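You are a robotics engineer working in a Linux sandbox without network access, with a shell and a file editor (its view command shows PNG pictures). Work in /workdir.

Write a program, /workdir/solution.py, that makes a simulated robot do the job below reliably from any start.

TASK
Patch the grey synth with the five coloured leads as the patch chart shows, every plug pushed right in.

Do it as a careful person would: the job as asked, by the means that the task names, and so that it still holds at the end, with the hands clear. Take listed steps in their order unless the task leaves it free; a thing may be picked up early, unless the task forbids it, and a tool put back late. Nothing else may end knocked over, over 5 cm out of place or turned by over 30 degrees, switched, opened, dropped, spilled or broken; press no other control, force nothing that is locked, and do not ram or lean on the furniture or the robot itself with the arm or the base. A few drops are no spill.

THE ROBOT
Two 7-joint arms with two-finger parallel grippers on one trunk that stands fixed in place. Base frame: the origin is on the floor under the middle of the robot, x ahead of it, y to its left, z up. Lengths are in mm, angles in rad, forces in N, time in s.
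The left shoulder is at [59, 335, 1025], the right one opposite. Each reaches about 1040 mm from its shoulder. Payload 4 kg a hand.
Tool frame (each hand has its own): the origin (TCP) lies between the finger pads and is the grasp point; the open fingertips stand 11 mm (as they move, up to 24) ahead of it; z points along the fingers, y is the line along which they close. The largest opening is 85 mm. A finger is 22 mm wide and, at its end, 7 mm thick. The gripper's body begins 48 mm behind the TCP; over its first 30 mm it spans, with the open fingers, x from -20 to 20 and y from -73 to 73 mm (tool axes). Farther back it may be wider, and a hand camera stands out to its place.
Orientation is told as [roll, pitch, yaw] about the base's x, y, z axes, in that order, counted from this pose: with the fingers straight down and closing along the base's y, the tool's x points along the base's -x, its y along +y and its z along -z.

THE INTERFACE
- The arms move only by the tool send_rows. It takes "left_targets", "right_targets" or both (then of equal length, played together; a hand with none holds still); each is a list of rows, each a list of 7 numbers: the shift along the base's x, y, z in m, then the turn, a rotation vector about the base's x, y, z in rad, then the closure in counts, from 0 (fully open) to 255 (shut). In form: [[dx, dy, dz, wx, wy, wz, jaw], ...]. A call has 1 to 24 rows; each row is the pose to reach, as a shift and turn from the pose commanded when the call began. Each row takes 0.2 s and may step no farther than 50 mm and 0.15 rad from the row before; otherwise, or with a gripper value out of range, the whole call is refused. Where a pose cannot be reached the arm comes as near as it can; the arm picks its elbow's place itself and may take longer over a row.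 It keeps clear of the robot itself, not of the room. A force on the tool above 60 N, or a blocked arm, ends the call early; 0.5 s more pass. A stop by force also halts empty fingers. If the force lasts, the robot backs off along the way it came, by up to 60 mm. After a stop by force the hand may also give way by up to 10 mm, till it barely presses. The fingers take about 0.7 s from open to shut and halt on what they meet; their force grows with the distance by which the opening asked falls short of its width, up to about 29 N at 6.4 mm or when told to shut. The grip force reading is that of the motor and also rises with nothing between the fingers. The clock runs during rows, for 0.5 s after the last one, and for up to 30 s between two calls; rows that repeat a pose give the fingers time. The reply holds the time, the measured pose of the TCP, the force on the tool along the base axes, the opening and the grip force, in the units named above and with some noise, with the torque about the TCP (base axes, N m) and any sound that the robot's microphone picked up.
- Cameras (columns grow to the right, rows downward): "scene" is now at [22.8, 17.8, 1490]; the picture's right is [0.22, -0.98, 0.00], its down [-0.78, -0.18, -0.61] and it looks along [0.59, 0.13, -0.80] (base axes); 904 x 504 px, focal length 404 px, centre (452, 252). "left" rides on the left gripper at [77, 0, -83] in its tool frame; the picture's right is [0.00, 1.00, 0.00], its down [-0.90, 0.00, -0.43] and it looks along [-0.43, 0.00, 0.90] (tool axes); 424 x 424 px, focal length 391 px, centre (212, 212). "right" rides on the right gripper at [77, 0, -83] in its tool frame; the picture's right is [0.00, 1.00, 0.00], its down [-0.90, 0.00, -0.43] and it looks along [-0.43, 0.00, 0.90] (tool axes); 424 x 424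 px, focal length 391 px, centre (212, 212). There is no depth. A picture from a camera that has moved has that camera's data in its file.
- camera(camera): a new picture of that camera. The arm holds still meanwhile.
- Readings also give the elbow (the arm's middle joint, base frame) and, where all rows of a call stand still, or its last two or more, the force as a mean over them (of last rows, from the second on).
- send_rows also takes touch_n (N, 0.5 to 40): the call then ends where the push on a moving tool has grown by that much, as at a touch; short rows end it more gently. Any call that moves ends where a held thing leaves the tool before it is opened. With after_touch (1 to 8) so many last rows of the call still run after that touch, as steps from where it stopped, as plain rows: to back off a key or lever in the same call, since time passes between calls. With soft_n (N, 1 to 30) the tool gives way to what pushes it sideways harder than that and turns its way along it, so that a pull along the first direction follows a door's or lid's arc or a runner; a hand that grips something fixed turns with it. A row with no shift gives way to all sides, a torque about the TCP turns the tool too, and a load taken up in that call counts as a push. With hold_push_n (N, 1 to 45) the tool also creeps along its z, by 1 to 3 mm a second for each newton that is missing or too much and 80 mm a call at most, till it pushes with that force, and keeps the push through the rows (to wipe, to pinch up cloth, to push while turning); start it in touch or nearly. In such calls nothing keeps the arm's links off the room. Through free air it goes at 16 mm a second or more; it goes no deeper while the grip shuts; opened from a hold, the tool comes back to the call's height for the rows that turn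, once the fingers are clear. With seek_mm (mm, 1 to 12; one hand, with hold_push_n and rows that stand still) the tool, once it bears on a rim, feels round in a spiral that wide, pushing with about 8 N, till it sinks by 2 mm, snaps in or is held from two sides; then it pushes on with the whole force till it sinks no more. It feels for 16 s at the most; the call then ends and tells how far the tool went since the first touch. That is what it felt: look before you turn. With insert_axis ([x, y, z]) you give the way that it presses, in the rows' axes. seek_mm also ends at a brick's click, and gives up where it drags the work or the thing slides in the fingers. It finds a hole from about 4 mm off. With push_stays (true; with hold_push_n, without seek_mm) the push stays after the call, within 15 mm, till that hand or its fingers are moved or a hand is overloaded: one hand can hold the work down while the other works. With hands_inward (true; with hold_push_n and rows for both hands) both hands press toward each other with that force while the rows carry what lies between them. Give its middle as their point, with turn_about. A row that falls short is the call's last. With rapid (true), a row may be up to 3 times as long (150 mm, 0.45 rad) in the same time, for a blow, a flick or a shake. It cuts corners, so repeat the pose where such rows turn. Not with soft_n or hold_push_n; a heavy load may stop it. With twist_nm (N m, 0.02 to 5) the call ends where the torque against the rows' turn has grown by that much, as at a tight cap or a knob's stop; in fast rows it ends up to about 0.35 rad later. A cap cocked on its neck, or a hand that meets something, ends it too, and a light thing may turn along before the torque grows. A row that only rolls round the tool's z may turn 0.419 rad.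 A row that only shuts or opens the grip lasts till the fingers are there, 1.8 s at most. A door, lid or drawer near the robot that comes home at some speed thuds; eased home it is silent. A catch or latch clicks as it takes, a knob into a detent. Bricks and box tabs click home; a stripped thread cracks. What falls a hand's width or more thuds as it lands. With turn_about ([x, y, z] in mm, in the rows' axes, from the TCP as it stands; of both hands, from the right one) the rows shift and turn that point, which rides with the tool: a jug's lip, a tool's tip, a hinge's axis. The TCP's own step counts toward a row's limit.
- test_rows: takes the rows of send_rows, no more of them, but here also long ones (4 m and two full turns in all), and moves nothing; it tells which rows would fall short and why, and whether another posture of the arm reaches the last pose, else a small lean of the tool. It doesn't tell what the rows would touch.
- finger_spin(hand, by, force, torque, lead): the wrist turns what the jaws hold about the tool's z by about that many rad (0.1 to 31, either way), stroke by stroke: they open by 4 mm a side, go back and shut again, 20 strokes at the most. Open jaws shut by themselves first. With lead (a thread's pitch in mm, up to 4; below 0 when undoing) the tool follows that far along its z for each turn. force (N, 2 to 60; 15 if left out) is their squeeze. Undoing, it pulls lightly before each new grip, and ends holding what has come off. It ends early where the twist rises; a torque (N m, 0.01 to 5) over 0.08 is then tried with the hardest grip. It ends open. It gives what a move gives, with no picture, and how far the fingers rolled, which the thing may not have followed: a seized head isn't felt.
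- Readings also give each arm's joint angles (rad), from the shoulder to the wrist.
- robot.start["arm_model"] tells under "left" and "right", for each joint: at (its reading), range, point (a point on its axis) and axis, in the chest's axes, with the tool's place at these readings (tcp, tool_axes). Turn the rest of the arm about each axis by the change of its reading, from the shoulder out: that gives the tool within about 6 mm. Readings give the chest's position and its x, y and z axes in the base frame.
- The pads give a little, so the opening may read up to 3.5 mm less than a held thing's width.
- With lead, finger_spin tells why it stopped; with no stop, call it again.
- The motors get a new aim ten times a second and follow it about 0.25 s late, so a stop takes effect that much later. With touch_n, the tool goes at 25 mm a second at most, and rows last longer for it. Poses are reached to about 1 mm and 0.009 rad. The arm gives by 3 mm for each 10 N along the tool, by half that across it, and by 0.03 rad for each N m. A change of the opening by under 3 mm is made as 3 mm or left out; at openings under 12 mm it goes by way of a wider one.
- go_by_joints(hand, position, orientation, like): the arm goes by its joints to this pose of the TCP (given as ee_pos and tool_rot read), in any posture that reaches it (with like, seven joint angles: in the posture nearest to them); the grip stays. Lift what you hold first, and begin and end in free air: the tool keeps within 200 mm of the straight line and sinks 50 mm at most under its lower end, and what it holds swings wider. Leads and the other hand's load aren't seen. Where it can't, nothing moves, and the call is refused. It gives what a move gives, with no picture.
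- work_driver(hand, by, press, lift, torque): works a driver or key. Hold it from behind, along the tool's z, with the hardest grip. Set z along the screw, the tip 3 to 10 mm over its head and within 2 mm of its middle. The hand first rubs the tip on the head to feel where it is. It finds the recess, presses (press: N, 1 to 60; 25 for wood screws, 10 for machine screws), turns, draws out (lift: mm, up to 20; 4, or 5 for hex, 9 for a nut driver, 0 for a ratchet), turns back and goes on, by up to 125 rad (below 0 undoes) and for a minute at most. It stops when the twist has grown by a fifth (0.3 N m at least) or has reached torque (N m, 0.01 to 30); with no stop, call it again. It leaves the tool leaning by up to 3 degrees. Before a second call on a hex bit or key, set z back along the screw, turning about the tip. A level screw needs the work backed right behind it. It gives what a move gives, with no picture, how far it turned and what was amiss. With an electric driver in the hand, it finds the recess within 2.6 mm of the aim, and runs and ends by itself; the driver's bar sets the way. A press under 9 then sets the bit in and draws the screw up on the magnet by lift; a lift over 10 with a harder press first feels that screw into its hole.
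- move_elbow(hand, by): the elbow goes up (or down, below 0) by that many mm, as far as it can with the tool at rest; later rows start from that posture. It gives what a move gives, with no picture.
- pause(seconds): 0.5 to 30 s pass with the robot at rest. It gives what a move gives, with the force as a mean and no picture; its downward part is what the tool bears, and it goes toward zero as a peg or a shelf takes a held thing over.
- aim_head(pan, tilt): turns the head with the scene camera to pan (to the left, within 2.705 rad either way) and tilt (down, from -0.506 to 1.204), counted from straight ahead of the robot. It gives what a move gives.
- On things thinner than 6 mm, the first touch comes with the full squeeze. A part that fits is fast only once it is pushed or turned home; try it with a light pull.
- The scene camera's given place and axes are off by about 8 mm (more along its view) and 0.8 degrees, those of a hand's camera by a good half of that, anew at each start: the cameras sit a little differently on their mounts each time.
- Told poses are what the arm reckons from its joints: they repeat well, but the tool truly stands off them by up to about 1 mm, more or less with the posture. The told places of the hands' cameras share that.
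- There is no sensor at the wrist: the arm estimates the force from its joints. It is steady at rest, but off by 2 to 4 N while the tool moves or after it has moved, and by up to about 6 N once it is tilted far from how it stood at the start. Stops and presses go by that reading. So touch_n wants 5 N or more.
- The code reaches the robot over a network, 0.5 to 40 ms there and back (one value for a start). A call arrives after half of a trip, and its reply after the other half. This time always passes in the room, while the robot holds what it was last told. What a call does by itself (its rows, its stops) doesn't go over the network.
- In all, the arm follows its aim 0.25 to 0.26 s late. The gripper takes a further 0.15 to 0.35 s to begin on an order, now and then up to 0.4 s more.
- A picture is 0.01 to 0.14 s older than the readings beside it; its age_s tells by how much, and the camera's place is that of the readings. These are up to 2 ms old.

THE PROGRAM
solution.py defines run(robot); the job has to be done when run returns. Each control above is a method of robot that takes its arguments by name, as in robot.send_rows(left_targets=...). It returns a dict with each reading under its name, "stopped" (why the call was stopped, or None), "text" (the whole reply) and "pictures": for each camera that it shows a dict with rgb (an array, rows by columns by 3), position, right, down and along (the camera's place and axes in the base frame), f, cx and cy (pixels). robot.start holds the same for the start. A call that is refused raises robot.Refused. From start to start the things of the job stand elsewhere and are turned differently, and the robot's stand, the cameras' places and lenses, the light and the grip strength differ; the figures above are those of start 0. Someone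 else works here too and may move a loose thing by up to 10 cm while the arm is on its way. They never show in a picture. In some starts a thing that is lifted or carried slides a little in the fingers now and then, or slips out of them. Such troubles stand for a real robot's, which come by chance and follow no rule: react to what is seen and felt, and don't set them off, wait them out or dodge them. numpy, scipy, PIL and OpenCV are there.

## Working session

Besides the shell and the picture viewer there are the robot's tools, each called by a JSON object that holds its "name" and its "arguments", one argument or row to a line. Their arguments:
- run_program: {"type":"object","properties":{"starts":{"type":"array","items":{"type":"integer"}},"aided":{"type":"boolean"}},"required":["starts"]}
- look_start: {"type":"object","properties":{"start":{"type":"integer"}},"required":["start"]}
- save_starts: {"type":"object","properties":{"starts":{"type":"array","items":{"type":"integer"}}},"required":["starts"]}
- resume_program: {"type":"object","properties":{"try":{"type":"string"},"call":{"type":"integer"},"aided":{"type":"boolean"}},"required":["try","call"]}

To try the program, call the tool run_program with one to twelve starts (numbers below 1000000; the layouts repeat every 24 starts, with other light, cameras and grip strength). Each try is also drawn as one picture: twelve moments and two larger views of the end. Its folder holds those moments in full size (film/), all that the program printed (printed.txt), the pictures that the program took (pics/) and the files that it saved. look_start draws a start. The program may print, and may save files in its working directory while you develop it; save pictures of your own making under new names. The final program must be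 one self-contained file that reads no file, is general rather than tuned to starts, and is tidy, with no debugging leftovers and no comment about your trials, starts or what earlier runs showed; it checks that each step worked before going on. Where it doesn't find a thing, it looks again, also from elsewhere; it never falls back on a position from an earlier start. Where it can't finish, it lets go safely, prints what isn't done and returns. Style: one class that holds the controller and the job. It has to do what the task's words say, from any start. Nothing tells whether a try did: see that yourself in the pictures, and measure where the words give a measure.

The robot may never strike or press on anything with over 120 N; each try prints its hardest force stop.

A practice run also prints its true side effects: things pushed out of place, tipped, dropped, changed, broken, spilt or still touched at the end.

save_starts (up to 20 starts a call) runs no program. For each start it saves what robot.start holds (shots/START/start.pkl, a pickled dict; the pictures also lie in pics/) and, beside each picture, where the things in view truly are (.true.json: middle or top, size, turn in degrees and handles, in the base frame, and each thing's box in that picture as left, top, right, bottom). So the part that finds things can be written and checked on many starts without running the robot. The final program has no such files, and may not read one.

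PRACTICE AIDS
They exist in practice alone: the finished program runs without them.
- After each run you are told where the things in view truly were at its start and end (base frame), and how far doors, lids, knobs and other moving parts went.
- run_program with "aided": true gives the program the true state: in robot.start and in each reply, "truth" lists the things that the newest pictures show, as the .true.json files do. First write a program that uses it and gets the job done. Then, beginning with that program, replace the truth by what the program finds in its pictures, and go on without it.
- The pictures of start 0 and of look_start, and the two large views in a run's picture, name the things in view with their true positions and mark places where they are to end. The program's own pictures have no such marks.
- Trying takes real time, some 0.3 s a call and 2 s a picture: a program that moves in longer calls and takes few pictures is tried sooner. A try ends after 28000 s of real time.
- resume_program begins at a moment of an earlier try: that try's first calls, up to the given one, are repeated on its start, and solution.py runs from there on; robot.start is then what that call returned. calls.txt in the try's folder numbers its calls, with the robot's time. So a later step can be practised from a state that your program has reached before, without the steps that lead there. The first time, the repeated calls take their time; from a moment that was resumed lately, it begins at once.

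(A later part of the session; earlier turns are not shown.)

View /workdir/v/a.png

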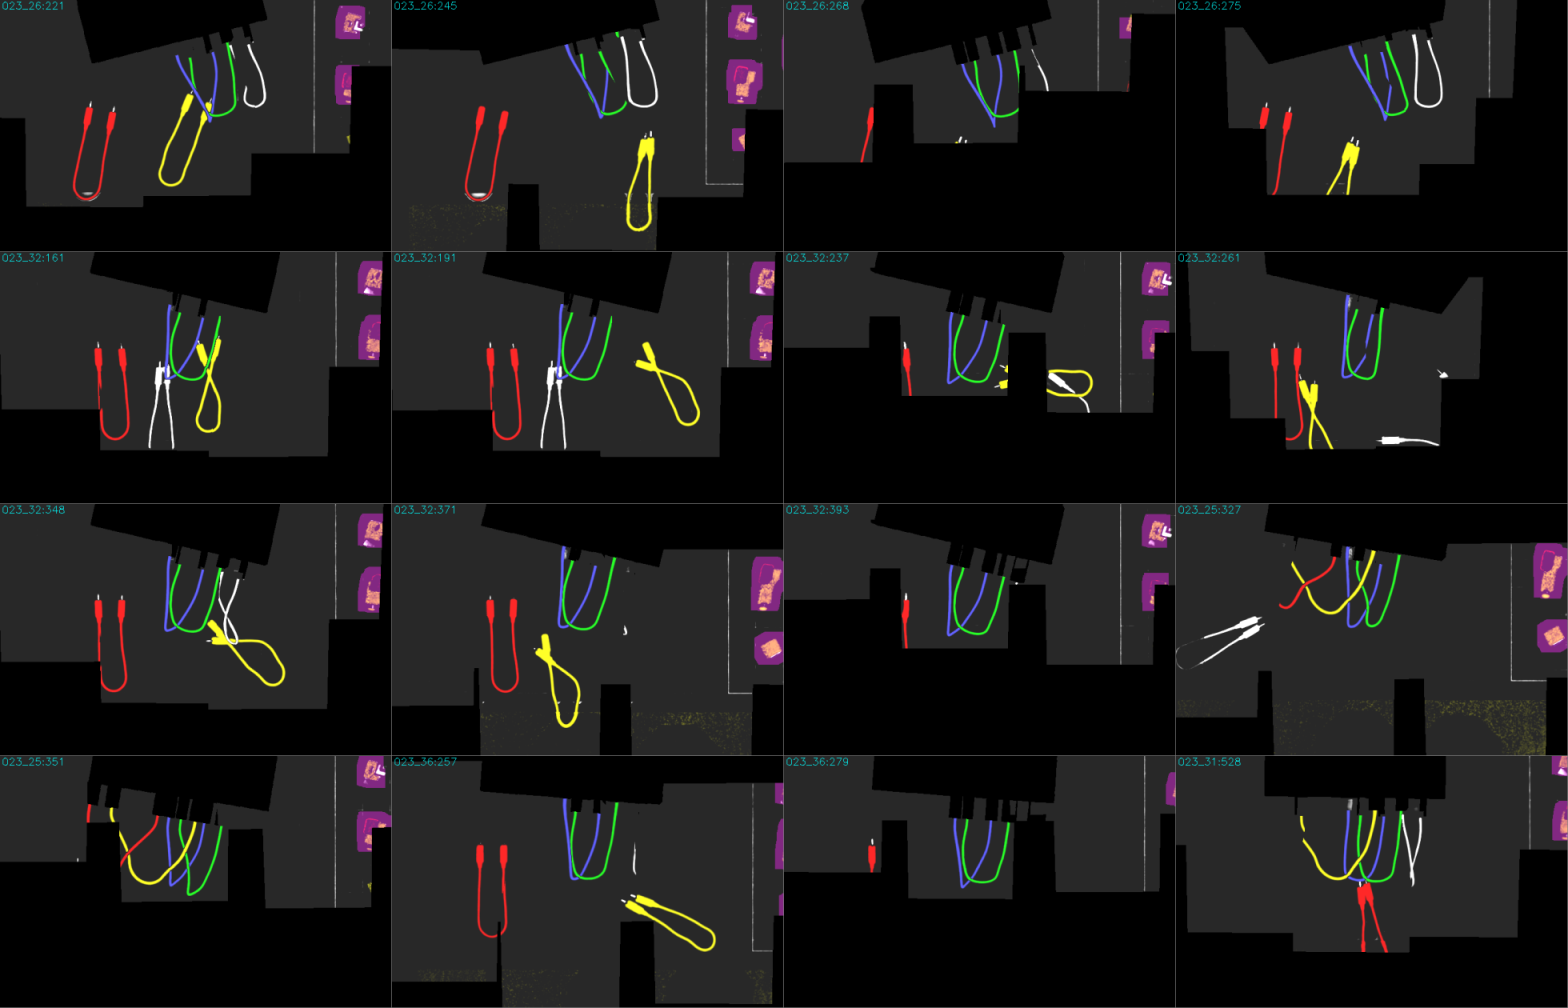

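```bash
cd /workdir && wc -l src/*.py && cat src/a_head.py src/b_move.py
```

```text
  244 src/a_head.py
  151 src/b_move.py
  209 src/c_see.py
   90 src/d_map.py
  197 src/e_plan.py
  312 src/f_act.py
   53 src/z_dbg.py
 1256 total
"""Patches the synth as its chart shows, one plug at a time, with the left hand.

Lengths are in mm, angles in rad. A hand pose is [x, y, z, yaw, roll, tilt]: the camera side of the
hand faces the heading yaw, the fingers point ahead by tilt, and the hand leans to its right by roll.
Places at the synth are (u, d, h): right of the panel's middle, in front of it and over the table.
"""
from contextlib import suppress
from functools import cache
from itertools import permutations
from types import SimpleNamespace

import cv2
import numpy as np
from scipy import ndimage
from scipy.optimize import least_squares
from scipy.spatial import KDTree
from scipy.spatial.transform import Rotation

TABLE = 730.0
UP = np.array([0.0, 0.0, 1.0])

# The hand, in its tool frame.
TCP = np.zeros(3)
LENS = np.array([77.0, 0.0, -83.0])
FINGER_REACH, FINGER_HALF_WIDTH = 23.5, 11.0
FINGERTIP = np.array([0.0, 0.0, FINGER_REACH])
OPEN, FOR_PLUG, FOR_CORD, SHUT = 0, 196, 214, 255
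# Cross-sections (z, x from, x to, half-width in y) of the nearly shut hand and wrist, and of the camera.
HAND_SECTIONS = ((23, -11, 11, 18), (0, -13, 13, 25), (-26, -16, 16, 41), (-62, -16, 16, 64), (-90, -36, 36, 46),
                 (-140, -42, 42, 42), (-160, -48, 80, 50), (-360, -48, 48, 55))
CAMERA_SECTIONS = ((-72, 55, 102, 24), (-115, 55, 112, 24))
# Ways to take a plug, the best first: the hand's tilt, and how far ahead of the plug's middle the fingers reach.
GRIPS = ((0.26, 9.0), (0.26, 4.0), (0.39, 5.0), (0.52, 6.0))
CORD_GRIPS = ((0.0, 11.0), (0.26, 16.0))
LEAN = np.radians(30)

# The left arm: how near and far its wrist can be from the shoulder, and the room that its elbow needs.
SHOULDER, WRIST = np.array([59.0, 335.0, 1025.0]), np.array([0.0, 0.0, -309.0])
WRIST_RANGE, ELBOW_RADIUS, HEAD_ROOM = (260.0, 712.0), 75.0, 170.0
AMPLE, MM_A_RAD = 65.0, 200.0     # a posture's margin that is enough, and what a joint's angle counts for in it
HOME, HOME_POSTURE = np.array([520.0, 200.0, 1010.0, 0.0, 0.0, 0.15]), np.array([0.3, 0.3, 0.0, 1.7, 0.0, 1.0, -0.3])

# The synth. Jacks 0 to 6 are the upper row and 7 to 13 the lower one, each from the left.
SYNTH_HALF_WIDTH, SYNTH_DEPTH, SYNTH_HEIGHT = 158.0, 99.0, 100.0
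JACKS = np.array([(-123.5 + 38 * k + 19 * row, 0, 72.5 - 35 * row) for row in (0, 1) for k in range(7)])

# The chart draws the panel enlarged on a leaning card, its upper jacks at this height.
CHART_SCALE, CHART_LEAN, CHART_HEIGHT = 1.3, np.radians(30), 125.0

# A plug, along its axis from its middle.
PIN_TIP, BARREL_FRONT, BARREL_BACK, BOOT_END = 27.0, 13.0, -17.0, -27.0
PLUG_RADIUS, PIN_LENGTH = 6.0, PIN_TIP - BARREL_FRONT

# A lead that is held by one plug: the height at which it hangs free, and where the tip of the other one then is.
HANG_HEIGHT, HANG_TILT = 360.0, 0.5
HANGS_BEHIND, HANGS_BELOW = 85.0, 315.0
LEASH = 225.0           # how far from the cord's end at a jack its other end may be laid

CARRY_HEIGHT, TOW_HEIGHT = 95.0, 18.0
TOW_LIMIT = 320.0       # the least x to which a cord is towed
SNAG_FORCE = 8.0
PUSH_FORCE = 24.0       # more would shift the synth
SAG = 1.2               # how far the pin's tip dips under a light push
# Where the pin feels for a jack (right, up), and the dips that a plug may have in the fingers.
PROBES = sorted(((1.8 * column, 2.0 * row + column % 2) for column in range(-2, 3) for row in range(-4, 4)),
                key=lambda offset: np.hypot(1.5 * offset[0], offset[1] - 0.3))[:27]
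DIPS = (0.0, 0.13, -0.1, 0.26)
ROOM = 18.0             # free space that the fingers need beside a plug's axis
ROUNDS = 45
# Where the table is mapped from: how far to either side, in front of the panel and up.
SURVEYS = ((190, 90, 370), (270, 190, 370), (260, 10, 330), (110, 130, 280))

# Hue, its tolerance and the saturation of the coloured leads.
HUES = {'red': (2, 14, 0.66), 'yellow': (46, 11, 0.72), 'green': (130, 35, 0.44), 'blue': (219, 20, 0.60)}
COLOURS = (*HUES, 'white')


def ahead(yaw):
    return np.array([np.cos(yaw), np.sin(yaw), 0.0])


def hand_axes(yaw, roll, tilt):
    return Rotation.from_euler('ZXY', [yaw, roll, -tilt]).as_matrix() * [1, -1, -1]


def nearest_turn(angle, reference):
    """The same direction as angle, within half a turn of reference."""
    return reference + (angle - reference + np.pi) % (2 * np.pi) - np.pi


def shifted(pose, point):
    """A hand's pose, told for another point of its tool frame."""
    return np.r_[pose[:3] + hand_axes(*pose[3:]) @ point, pose[3:]]


def tool_frames(poses, point=TCP, step=45.0):
    """The tool's places and axes, a row apart, that take a point of it through the poses."""
    poses = np.array(poses, float)
    path = [poses[0]]
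    for stop in poses[1:]:
        turn = np.abs(stop[3:] - path[-1][3:]).sum()
        way = np.linalg.norm(stop[:3] - path[-1][:3]) + turn * np.linalg.norm(point)
        path += list(np.linspace(path[-1], stop, 2 + int(max(way / step, turn / 0.14)))[1:])
    return [(pose[:3] - hand_axes(*pose[3:]) @ point, hand_axes(*pose[3:])) for pose in path]


def grid(*ranges):
    """All combinations of the given values, one to a row."""
    return np.stack(np.meshgrid(*ranges, indexing='ij'), -1).reshape(-1, len(ranges)).astype(float)


def span(half, step):
    return np.arange(-half, half + step / 2, step)


def placed(points, poses):
    """Points (ahead, left, ...) of a thing at each of its poses (x, y, yaw): poses by points by coordinates."""
    points, poses = np.asarray(points, float), np.atleast_2d(poses)
    cos, sin = np.cos(poses[:, 2:3]), np.sin(poses[:, 2:3])
    result = np.repeat(points[None], len(poses), 0)
    result[..., 0] = poses[:, 0:1] + cos * points[:, 0] - sin * points[:, 1]
    result[..., 1] = poses[:, 1:2] + sin * points[:, 0] + cos * points[:, 1]
    return result


def relative(points, pose):
    """How far ahead and to the left of a pose (x, y, yaw) the points are."""
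    return placed(points[:, :2] - pose[:2], [0, 0, -pose[2]])[0].T


def polyline(*corners, step=4.0):
    return np.concatenate([np.linspace(a, b, 2 + int(np.linalg.norm(np.subtract(b, a)) / step))
                           for a, b in zip(corners, corners[1:])])


def heading(offsets):
    return np.arctan2(offsets[..., 1], offsets[..., 0])


def risk(room, doubt):
    """The chance that the fingers find too little room, where so much is expected."""
    return 1 / (1 + np.exp((room - ROOM) / doubt))


def towed(place, track):
    """The poses (x, y, yaw) of a thing that is drawn from a place by a string, whose other end follows a track."""
    length, poses = np.linalg.norm(place - track[0]), []
    for end in track:
        place = end + (place - end) * min(1, length / np.linalg.norm(place - end))
        poses.append([*place, heading(place - end)])
    return np.array(poses)


def hand_outline():
    """Points along the edges of the hand, in its tool frame."""
    return np.concatenate([polyline(*[(section[x], y * section[3], section[0]) for section in sections], step=12)
                           for sections in (HAND_SECTIONS, CAMERA_SECTIONS) for x in (1, 2) for y in (-1, 0, 1)])


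@cache
def lean_for(jack, filled):
    """The roll with which the hand passes the plugs in the filled jacks round a jack; None if there is none."""
    u, _, h = (JACKS[list(filled - {jack})] - JACKS[jack]).T
    z, _, _, half_width = np.transpose(HAND_SECTIONS)
    for lean in (0, LEAN, -LEAN):
        aside, up = u * np.cos(lean) - h * np.sin(lean), u * np.sin(lean) + h * np.cos(lean)
        if (np.abs(aside) > PLUG_RADIUS + np.interp(up, FINGER_REACH - 2 - z, half_width, left=-np.inf)).all():
            return lean
    return None


def camera_pose(x, y, z, yaw, tilt):
    """The hand's pose that has its camera at a place."""
    return shifted(np.array([x, y, z, yaw, 0, tilt]), -LENS)


def table_grasp(pose, tilt, front):
    """The hand's pose with its fingertips just over the table, reaching to front ahead of a pose (x, y, yaw)."""
    low = FINGER_REACH * np.cos(tilt) + FINGER_HALF_WIDTH * np.sin(tilt)
    fore = FINGER_REACH * np.sin(tilt) + FINGER_HALF_WIDTH * np.cos(tilt)
    yaw = nearest_turn(pose[2], heading(pose[:2] - SHOULDER[:2]) + 0.25)
    return np.r_[np.r_[pose[:2], TABLE + low + 0.8] + ahead(yaw) * (front - fore), yaw, 0, tilt]


def held(pose, grasp):
    """A plug at a pose (x, y, yaw) on the table as a grasp holds it: its tip in the tool frame and the hand's tilt."""
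    tip = np.r_[pose[:2], TABLE + PLUG_RADIUS] + PIN_TIP * ahead(grasp[3])
    return SimpleNamespace(tip=(tip - grasp[:3]) @ hand_axes(*grasp[3:]) * [1, 0, 1], tilt=grasp[5])


def tip_in(grip):
    """Where in the tool frame a grip holds the tip of a plug."""
    return held(np.zeros(3), table_grasp(np.zeros(3), *grip)).tip


def sample(image, pixels):
    """The image's values at pixels (..., column and row); zero outside it."""
    return ndimage.map_coordinates(image, np.moveaxis(pixels[..., ::-1], -1, 0), order=1)


def tints(rgb):
    """For each coloured lead, how well each pixel fits its colour, from 0 to 1; then hue and saturation."""
    hue, saturation, value = cv2.split(cv2.cvtColor(rgb / np.float32(255), cv2.COLOR_RGB2HSV))
    saturation = saturation * value / (value + 0.05)
    fits = {}
    for colour, (middle, tolerance, full) in HUES.items():
        off = np.abs((hue - middle + 180) % 360 - 180)
        fits[colour] = np.clip((saturation / full - 0.2) / 0.65, 0, 1) * np.clip(3 - 2.5 * off / tolerance, 0, 1)
    return fits, hue, saturation


def bright_strips(light, tinted, known):
    """How much each pixel of a map looks like part of a bright thing that is no wider than a plug, from 0 to 1."""
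    light = cv2.GaussianBlur(light, (0, 0), 0.8)
    usual = ndimage.percentile_filter(np.where(known, light, np.median(light[known]))[2::5, 2::5], 70, 11)
    bare = np.where(cv2.dilate(tinted, np.ones((5, 5))) < 0.4, light, cv2.resize(usual, light.shape[::-1]))
    ground = cv2.morphologyEx(np.where(known, bare, np.float32(255)), cv2.MORPH_OPEN,
                              cv2.getStructuringElement(cv2.MORPH_ELLIPSE, (17, 17)))
    return np.clip((light / (ground + 1) - 1.14) / 0.26, 0, 1)


class Patcher:
    def __init__(self, robot):
        self.robot = robot
        self.state = robot.start
        self.jaw = OPEN
        self.yaw = 0.0                # the hand's last yaw, which tells which way round it has turned
        self.mount = np.zeros(6)      # how the hand camera truly sits: shift and turn in its own axes
        self.panel = None             # x, y and yaw of the foot of the panel's middle
        self.sightings = []           # (view, jack, pixel)
        self.chart = None             # x, y and yaw of the drawing on the chart
        self.patch = {}               # colour: its two jacks
        self.filled = {}              # jack: colour
        self.checked = True           # whether the synth and its plugs are known to be as noted
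        self.popped = False           # whether a plug was heard coming out since they were looked at
        self.wall = SHOULDER[1] + 120     # the y of the wall on the left; taken as close till it is seen
        self.edge = None              # the x of the table's front edge
        self.offsets = [SAG / 2 * UP]     # from jacks as seen to where the pin was best aimed
        self.map = None
        self.attempts = []            # (colour, place) of each plug or cord that has been tried for
        self.drapes = []              # (colour, place) from which each lead has been let down
        self.setbacks = dict.fromkeys(COLOURS, 0)     # how often each lead had to be laid out or was not found
        self.outline = hand_outline()

    # ------------------------------------------------------------------ moving

    def tool(self, hand='left'):
        """The measured place and axes of a tool."""
        turn = Rotation.from_euler('xyz', self.state[hand + '_tool_rot']).as_matrix()
        return np.array(self.state[hand + '_ee_pos'], float), turn * [-1, 1, -1]

    def pose(self, point=TCP):
        """The left hand's pose, told for a point of its tool frame."""
        place, axes = self.tool()
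        yaw, roll, pitch = Rotation.from_matrix(axes * [1, -1, -1]).as_euler('ZXY')
        return np.r_[place + axes @ point, nearest_turn(yaw, self.yaw), roll, -pitch]

    def send(self, rows, **options):
        self.state = self.robot.send_rows(left_targets=[[*map(float, row), self.jaw] for row in rows], **options)
        self.yaw = self.pose()[3]
        self.popped |= self.heard('pop')

    def heard(self, sound):
        return any(line.startswith('heard') and sound in line for line in self.state['text'].splitlines())

    def travel(self, *stops, point=TCP, step=45.0, rest=1, **options):
        """Takes a point of the tool through the poses given. Tells whether it arrived."""
        frames = tool_frames([self.pose(point), *stops], point, step)
        frames += frames[-1:] * rest
        while len(frames) > 1:
            if len(self.safe_part(frames[:21])) < len(frames[:21]):
                self.state = self.robot.move_elbow(hand='left', by=150)
            (place, axes), *following = self.safe_part(frames[:21])
            if not following:
                return False
            self.send([np.r_[(p - place) / 1000, Rotation.from_matrix(a @ axes.T).as_rotvec()] for p, a in following],
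                      **options)
            if self.state['stopped'] or np.linalg.norm(self.tool()[0] - following[-1][0]) > 12:
                return False
            frames = frames[len(following):]
        miss = self.pose(point) - stops[-1]
        return np.linalg.norm(miss[:3]) < 4 and np.linalg.norm(miss[3:]) < 0.04

    def settle(self, pose, point=TCP):
        """Takes out what little is left between the measured pose and the one wanted. Tells whether it is little."""
        for _ in range(2):
            miss = self.pose(point) - pose
            if np.linalg.norm(miss[:3]) > 3:
                return False
            if np.linalg.norm(miss[:3]) > 0.4 or np.linalg.norm(miss[3:]) > 0.006:
                self.travel(pose, point=point, step=5)
        return np.linalg.norm((self.pose(point) - pose)[:3]) < 2.5

    def nudge(self, shift, step=2.5, rest=2):
        """Shifts the commanded pose, which differs from the measured one while the hand pushes."""
        count = 1 + int(np.linalg.norm(shift) / step)
        self.send([np.r_[np.asarray(shift) * min(k / count, 1) / 1000, 0, 0, 0] for k in range(1, count + rest + 1)])

    def set_jaw(self, jaw):
        self.jaw = jaw
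        self.send([np.zeros(6)] * 2)
        return self.state['left_grip_width']

    def force(self):
        return np.array(self.state['left_wrist_force'], float)

    def posture(self):
        return np.array([self.state['left_joint angles']], float)

    def arm(self, postures):
        """For each row of joint angles: the joints' places and axes, and the tool's place and axes."""
        model = self.robot.start['arm_model']['left']
        turn = np.tile(np.transpose(self.state['chest axes']), (len(postures), 1, 1))
        shift, joints, spins = self.state['chest position'], [], []
        for point, axis, angles in zip(model['point'], model['axis'], (postures - model['at']).T):
            joints.append(turn @ point + shift)
            spins.append(turn @ axis)
            turn = Rotation.from_rotvec(spins[-1] * angles[:, None]).as_matrix() @ turn
            shift = joints[-1] - turn @ point
        tool = turn @ np.transpose(model['tool_axes'])
        return np.stack(joints, 1), np.stack(spins, 1), turn @ model['tcp'] + shift, tool

    def foresee(self, postures, frames):
        """What becomes of each posture at each of the tool frames, which the arm follows by the least joint motion."""
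        course = []
        for place, axes in frames:
            for _ in range(2):
                joints, spins, tcp, tool = self.arm(postures)
                effects = np.concatenate([np.cross(spins, tcp[:, None] - joints) / 1000, spins], 2)
                miss = np.c_[(place - tcp) / 1000, Rotation.from_matrix(axes @ tool.transpose(0, 2, 1)).as_rotvec()]
                damped = effects.transpose(0, 2, 1) @ effects + 2e-4 * np.eye(6)
                postures = postures + (effects @ np.linalg.solve(damped, miss[..., None]))[..., 0]
            course.append(postures)
        return np.array(course)

    def margins(self, postures):
        """How far each posture keeps the elbow from the wall and the head, and the joints from their ends."""
        low, high = np.transpose(self.robot.start['arm_model']['left']['range'])
        x, y, _ = self.arm(postures.reshape(-1, 7))[0][:, 3].T.reshape(3, *postures.shape[:-1])
        return np.minimum.reduce([self.wall - ELBOW_RADIUS - y, np.hypot(x, y) - HEAD_ROOM,
                                  MM_A_RAD * np.minimum(postures - low, high - postures).min(-1)])

    def safe_part(self, frames):
        """The first tool frames, as far as the arm keeps its margins."""
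        margins = self.margins(self.foresee(self.posture(), frames))[:, 0]
        return frames[:np.cumprod(margins > min(margins[0] - 2, 0)).sum()]

    def ease(self, postures, frames):
        """The least margin of each posture along the frames; also from a straight wrist, where it would flip."""
        course = self.foresee(postures, frames)
        return np.minimum(self.margins(course), MM_A_RAD * np.abs(course[..., 5])).min(0)

    def best_posture(self, pose, *then):
        """Of the postures at a pose that the arm can swing to, the best for the poses to follow, and its ease."""
        guesses = HOME_POSTURE + np.outer(span(1.8, 0.15), [0.7, 0, 1, 0, -0.3, 0, 0])
        postures = self.foresee(guesses, tool_frames([HOME] * 3 + [pose] * 3))[-1]
        flipped = postures * [1, 1, 1, 1, 1, -1, 1] + np.pi * np.array([0, 0, 0, 0, 1, 0, 1])
        postures = nearest_turn(np.r_[postures, flipped], 0)
        swings = np.linspace(self.posture(), postures, 12)[1:]
        _, _, places, axes = self.arm(swings.reshape(-1, 7))
        hands = (places[:, None] + self.outline[::4] @ axes.transpose(0, 2, 1)).reshape(*swings.shape[:2], -1, 3)
        free = ((hands[..., 1] < self.wall - 4) & (hands[..., 2] > min(TABLE + 115, pose[2] - 45))).all((0, 2))
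        free &= self.margins(swings).min(0) >= min(self.margins(self.posture())[0], 0)
        free &= np.abs(postures[:, [0, 2]]).max(1) < np.pi / 2      # the elbow stays in front
        scores = np.minimum(self.ease(postures, tool_frames([pose, *then])), AMPLE) - 4 * np.abs(postures[:, 4])
        scores[~free] = -np.inf
        return postures[scores.argmax()], scores.max()

    def swing(self, pose, posture):
        """Takes the hand to a pose by the joints."""
        turn = Rotation.from_matrix(hand_axes(*pose[3:]) * [-1, 1, -1]).as_euler('xyz')
        self.state = self.robot.go_by_joints(hand='left', position=pose[:3].tolist(), orientation=turn.tolist(),
                                             like=posture.tolist())
        self.yaw = pose[3]

    def fly(self, pose, *then):
        """Takes the empty hand to a pose, if need be in a new posture that suits the poses to follow."""
        as_it_is = self.ease(self.posture(), tool_frames([self.pose(), pose, *then]))[0]
        if as_it_is < AMPLE - 15:
            posture, score = self.best_posture(pose, *then)
            self.note('   posture', round(as_it_is), '->', round(max(score, -999)), posture)
            if score > as_it_is:
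                with suppress(self.robot.Refused):
                    self.swing(pose, posture)
        return self.travel(pose, rest=3)

    def clear_the_stage(self):
        """Parks the right hand and takes the left one home, where its camera is on the far side."""
        shift = (np.array([380, -400, 1120]) - self.tool('right')[0]) / 1000
        count = 1 + int(np.linalg.norm(shift) / 0.045)
        self.state = self.robot.send_rows(
            right_targets=[[*map(float, shift * k / count), 0, 0, 0, OPEN] for k in range(1, count + 1)])
        self.travel(np.r_[HOME[:3], self.pose()[3:]])
        self.swing(HOME, HOME_POSTURE)
```

```bash
cd /workdir && cat src/e_plan.py
```

```text
    # ------------------------------------------------------------------ choosing what to do

    def reaches(self, pose, point=TCP):
        """Whether the arm can put a point of the tool at a pose, and keep off the wall."""
        axes = hand_axes(*pose[3:])
        place = pose[:3] - axes @ point
        return (WRIST_RANGE[0] < np.linalg.norm(place + axes @ WRIST - SHOULDER) < WRIST_RANGE[1]
                and (place + self.outline @ axes.T)[:, 1].max() < self.wall - 6)

    def collides(self, pose):
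        """Whether a hand pose is out of reach or meets something."""
        points = pose[:3] + self.outline @ hand_axes(*pose[3:]).T
        u, d, h = self.local(points).T
        hit = (np.abs(u) < SYNTH_HALF_WIDTH + 4) & (d < 5) & (d > -SYNTH_DEPTH - 4) & (h < SYNTH_HEIGHT + 4)
        for jack in self.filled:
            hit |= (np.abs(u - JACKS[jack, 0]) < 12) & (d > 0) & (d < 42) & (h < JACKS[jack, 2] + 9)
        hit |= (h < 85) & (self.read_map(self.map.layers['foreign'], points) > 0.5)
        return hit.any() or not self.reaches(pose)

    def grasp_for(self, pose, grips=GRIPS):
        """The first of the grips that the hand can take at a pose (x, y, yaw); None if it can take none."""
        return next((grasp for grip in grips if not self.collides(grasp := table_grasp(pose, *grip))), None)

    @staticmethod
    def clearance(pose, points, own=False, front=15):
        """The distance from the axis of a plug at that pose, up to front, to the nearest of the points on a lead."""
        along, aside = relative(points, pose)
        distance = np.hypot(along - np.clip(along, -10, front), aside)
        itself = (np.abs(aside) < 4) & (along > 10) & (along < PIN_TIP + 4)
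        if own:
            itself |= (along < BARREL_FRONT + 4) & (np.abs(aside) < 9.5 + 0.6 * np.maximum(-20 - along, 0))
        return distance[~itself].min(initial=100)

    def room_at(self, plug, colours=COLOURS, front=15):
        return min(self.clearance(plug.pose, self.mapped_points(colour), colour == plug.colour, front)
                   for colour in colours)

    def failures(self, colour, pose):
        """How often a lead has been tried for at that place."""
        return sum(other == colour and np.linalg.norm(place[:2] - pose[:2]) < 12 for other, place in self.attempts)

    def empty_jacks(self, colour):
        return [jack for jack in self.patch[colour] if jack not in self.filled]

    def on_table(self, u, d, turn=0.0):
        """The pose (x, y, yaw) at a place by the synth, turned to the left from facing it."""
        return np.r_[self.at([u, d, 0])[:2], self.panel[2] + turn]

    def facing(self, u, d, h, tilt=HANG_TILT):
        """The hand's pose at a place by the synth, facing it."""
        return np.r_[self.at([u, d, h]), self.panel[2], 0, tilt]

    def loop_shape(self, colour):
        """Points below a lead once it has both its plugs in."""
        left, right = np.sort(JACKS[list(self.patch[colour]), 0])
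        middle, half = (left + right) / 2, max(16, 0.27 * (right - left))
        depth = 166 - 0.0015 * (right - left) ** 2
        corners = ((left, 0), (left, 45), (middle - half, depth - 35), (middle, depth),
                   (middle + half, depth - 35), (right, 45), (right, 0))
        return polyline(*[self.on_table(*corner)[:2] for corner in corners])

    def unfit(self, colour, pose):
        """The cost of laying a plug at a pose (x, y, yaw), whatever other leads lie there."""
        if self.grasp_for(pose, GRIPS[:1]) is None or pose[0] < self.edge + 55:
            return 2.0
        unseen = not np.isfinite(self.read_map(self.map.slant, placed(grid((-20, 20), (-20, 20)), pose))).all()
        return 0.3 * unseen + 0.4 * self.failures(colour, pose) + max(0, abs(self.local([*pose[:2], 0])[0]) - 220) / 100

    def landings(self, colour, jack):
        """Ways to lay down a hanging lead's far plug as the other goes to a jack: the plug's pose, its cost, the path."""
        home, across = JACKS[jack, 0], JACKS[sum(self.patch[colour]) - jack, 0] - JACKS[jack, 0]
        for side, apart, d in grid((-1, 1), range(110, 201, 15), range(130, 221, 30)):
            u = home + side * (apart + 24)
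            over = d - HANGS_BEHIND
            path = [self.facing(u, over, HANG_HEIGHT), self.facing(u - side * 10, over, HANGS_BELOW - 12),
                    self.facing((u + home) / 2 - side * 10, (over + 50) / 2, HANGS_BELOW - 90)]
            pose = self.on_table(home + side * apart, d, -side * np.arctan2(apart, 180 - d))
            if np.hypot(apart + BOOT_END, d - 40) < LEASH and self.reaches(path[0], tip_in(GRIPS[0])):
                kink = max(0, -side * across - 40) / 150      # a cord that is taken back across stays by the panel
                tried = sum(np.exp(-np.linalg.norm(place - path[0]) / 50) for other, place in self.drapes if other == colour)
                yield pose, self.unfit(colour, pose) + kink + tried + (abs(apart - 170) + abs(d - 190)) / 600, path

    def grips_at(self, jack, filled):
        """The grips with which the arm can push a plug into a jack between the filled ones."""
        lean = lean_for(jack, frozenset(filled))
        place = self.at(JACKS[jack] - [0, PIN_LENGTH + 6, 0])
        return [grip for grip in GRIPS
                if lean is not None and self.reaches(np.r_[place, self.panel[2], lean, grip[0]], tip_in(grip))]

    def ready_plugs(self, colour, grips=GRIPS, beside=COLOURS):
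        """The loose plugs of a lead that the hand can take from between the leads named, the freest first.

        A plug that was draped lies on top of the other leads, so that they may pass under its pin.
        """
        front, needed = (0, ROOM - 6) if len(self.empty_jacks(colour)) == 1 else (15, ROOM - 3)
        plugs = [plug for plug in self.loose_plugs(colour) if self.grasp_for(plug.pose, grips) is not None
                 and self.failures(colour, plug.pose) < 2 and self.room_at(plug, beside, front) > needed]
        return sorted(plugs, key=lambda plug: self.failures(colour, plug.pose) - min(self.room_at(plug), 30) / 20
                      + np.abs(self.grasp_for(plug.pose, grips)[3:]) @ [0.05, 0, 0.5])

    def plan(self, colours):
        """Of the loose leads, the one to take now, its first jack and the path that lays down its other plug.

        That begins the order in which plugs are least likely to lie under or beside other leads.
        """
        def risks(colour, poses, doubt):
            """Poses by leads by (as it lies, once it is patched): the risk that it is in the fingers' way."""
            table = np.reshape([[(risk(self.clearance(pose, lying[other], other == colour), doubt),
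                                  risk(self.clearance(pose, loops[other]), doubt + 4)) for other in COLOURS]
                                for pose in poses], (-1, len(COLOURS), 2))
            return table * [1, 0.9]
        lying, loops = ({colour: shape(colour) for colour in COLOURS} for shape in (self.mapped_points, self.loop_shape))
        taking = {colour: risks(colour, [plug.pose for plug in self.ready_plugs(colour, beside=[colour])], 2) for colour in colours}
        laying = {}
        for colour in colours:
            for jack in self.patch[colour]:
                ways = list(self.landings(colour, jack))
                table = risks(colour, [way[0] for way in ways], 7)
                table[:, COLOURS.index(colour)] = 0
                laying[jack] = table, np.array([way[1] for way in ways]), [way[2] for way in ways]

        @cache
        def awkward(jack, filled):
            return min((0.1 * bool(lean_for(jack, filled)) + tilt / 2 for tilt, _ in self.grips_at(jack, filled)),
                       default=np.inf)

        @cache
        def best(left):
            done = [int(colour in colours and colour not in left) for colour in COLOURS]
            filled = frozenset(self.filled).union(*(self.patch[colour] for colour in colours if colour not in left))
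            options = []
            for colour in left:
                freeing = taking[colour][:, range(len(COLOURS)), done].max(1).min(initial=1)
                cost = freeing * (0.3 + 0.08 * len(left)) + 0.15 * len(left) * self.setbacks[colour]
                cost += best(tuple(other for other in left if other != colour))[0]
                for first, second in permutations(self.patch[colour]):
                    table, costs, paths = laying[first]
                    costs = costs + table[:, range(len(COLOURS)), done].max(1)
                    if paths and second not in filled:
                        reaching = awkward(first, filled) + awkward(second, filled | {first})
                        options.append((cost + reaching + costs.min(), (colour, first, paths[costs.argmin()])))
            return min(options, key=lambda option: option[0], default=(np.inf if left else 0, None))
        cost, step = best(tuple(colours))
        self.note('plan cost', round(cost, 2))
        if cost == np.inf:
            raise RuntimeError('the hand cannot get at all the jacks')
        return step

    def plug_behind(self, colour, place):
        """Where the plug lies that a pull at a place on a lead draws first; if none shows, the lead's far end."""
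        points = self.mapped_points(colour)
        ends = [plug.pose[:2] for plug in self.loose_plugs(colour)]
        return min(ends, key=lambda end: np.linalg.norm(end - place),
                   default=points[np.linalg.norm(points - place, axis=1).argmax()])

    def pinch_for(self, colour, near=None):
        """The grasp on a lead's cord where the fingers have the most room; None if they have none."""
        points = np.concatenate([self.mapped_points(other) for other in COLOURS])
        ends = np.reshape([plug.pose[:2] for plug in self.loose_plugs(colour)], (-1, 2))
        options = []
        for piece in self.cord_pieces(colour):
            along, aside = relative(points, piece)
            beside = np.abs(aside) > 4 + along ** 2 / 60
            room = np.hypot(np.maximum(np.abs(along) - 4, 0), aside)[beside].min(initial=25)
            leg = np.linalg.norm(ends - piece[:2], axis=1).min(initial=200)
            for pose in (piece, piece + np.pi * UP):
                grasp = self.grasp_for(pose, CORD_GRIPS)
                if (grasp is not None and room > 13 and leg > 40 and pose[0] > self.edge + 15
                        and (near is None or np.linalg.norm((grasp - near)[:2]) < 25)):
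                    cost = self.failures(colour, grasp) - room / 12 + grasp[5] + 0.2 * abs(grasp[3]) + leg / 200
                    options.append((cost, grasp))
        return min(options, key=lambda option: option[0], default=(0, None))[1]

    def tow_for(self, colour, grasp):
        """The hand's poses that tow a pinched cord low over the table, till the plug behind it is likely to lie free."""
        others = np.concatenate([self.mapped_points(other) for other in COLOURS if other != colour])
        points, tree = np.r_[others, self.mapped_points(colour)], KDTree(others)
        pinch = shifted(grasp, FINGERTIP)[:2]
        plug = self.plug_behind(colour, pinch)
        toward = (plug - pinch) / np.linalg.norm(plug - pinch)
        options = []
        for out, u, d in grid((20, 70, 120), span(330, 30), range(120, 301, 30)):
            corners = np.array([pinch, pinch - out * toward, self.on_table(u, d)[:2]])
            if corners[1, 0] < min(pinch[0] - 25, TOW_LIMIT) or corners[2, 0] < self.edge + 25:
                continue
            track = polyline(*corners, step=10)
            poses = towed(plug, track + 20 * toward)      # the cord is stiff where it leaves the fingers
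            slack = np.linalg.norm(plug - track[0] - 20 * toward) - np.linalg.norm(poses[-1, :2] - track[-1] - 20 * toward)
            crossings = (tree.query(np.r_[track, poses[:, :2]])[0] < 8).sum()
            cost = self.unfit(colour, poses[-1]) + 2 * risk(self.clearance(poses[-1], points) - 10, 10)
            options.append((cost + slack / 20 + 0.02 * crossings + 0.01 * len(track) + max(0, abs(u) - 250) / 200, corners))
        for _, corners in sorted(options, key=lambda option: option[0]):
            way = [grasp + np.r_[corner - pinch, TOW_HEIGHT, 0, 0, 0] for corner in corners]
            if not any(map(self.collides, polyline(*way, step=40))):
                return way
        return None
```

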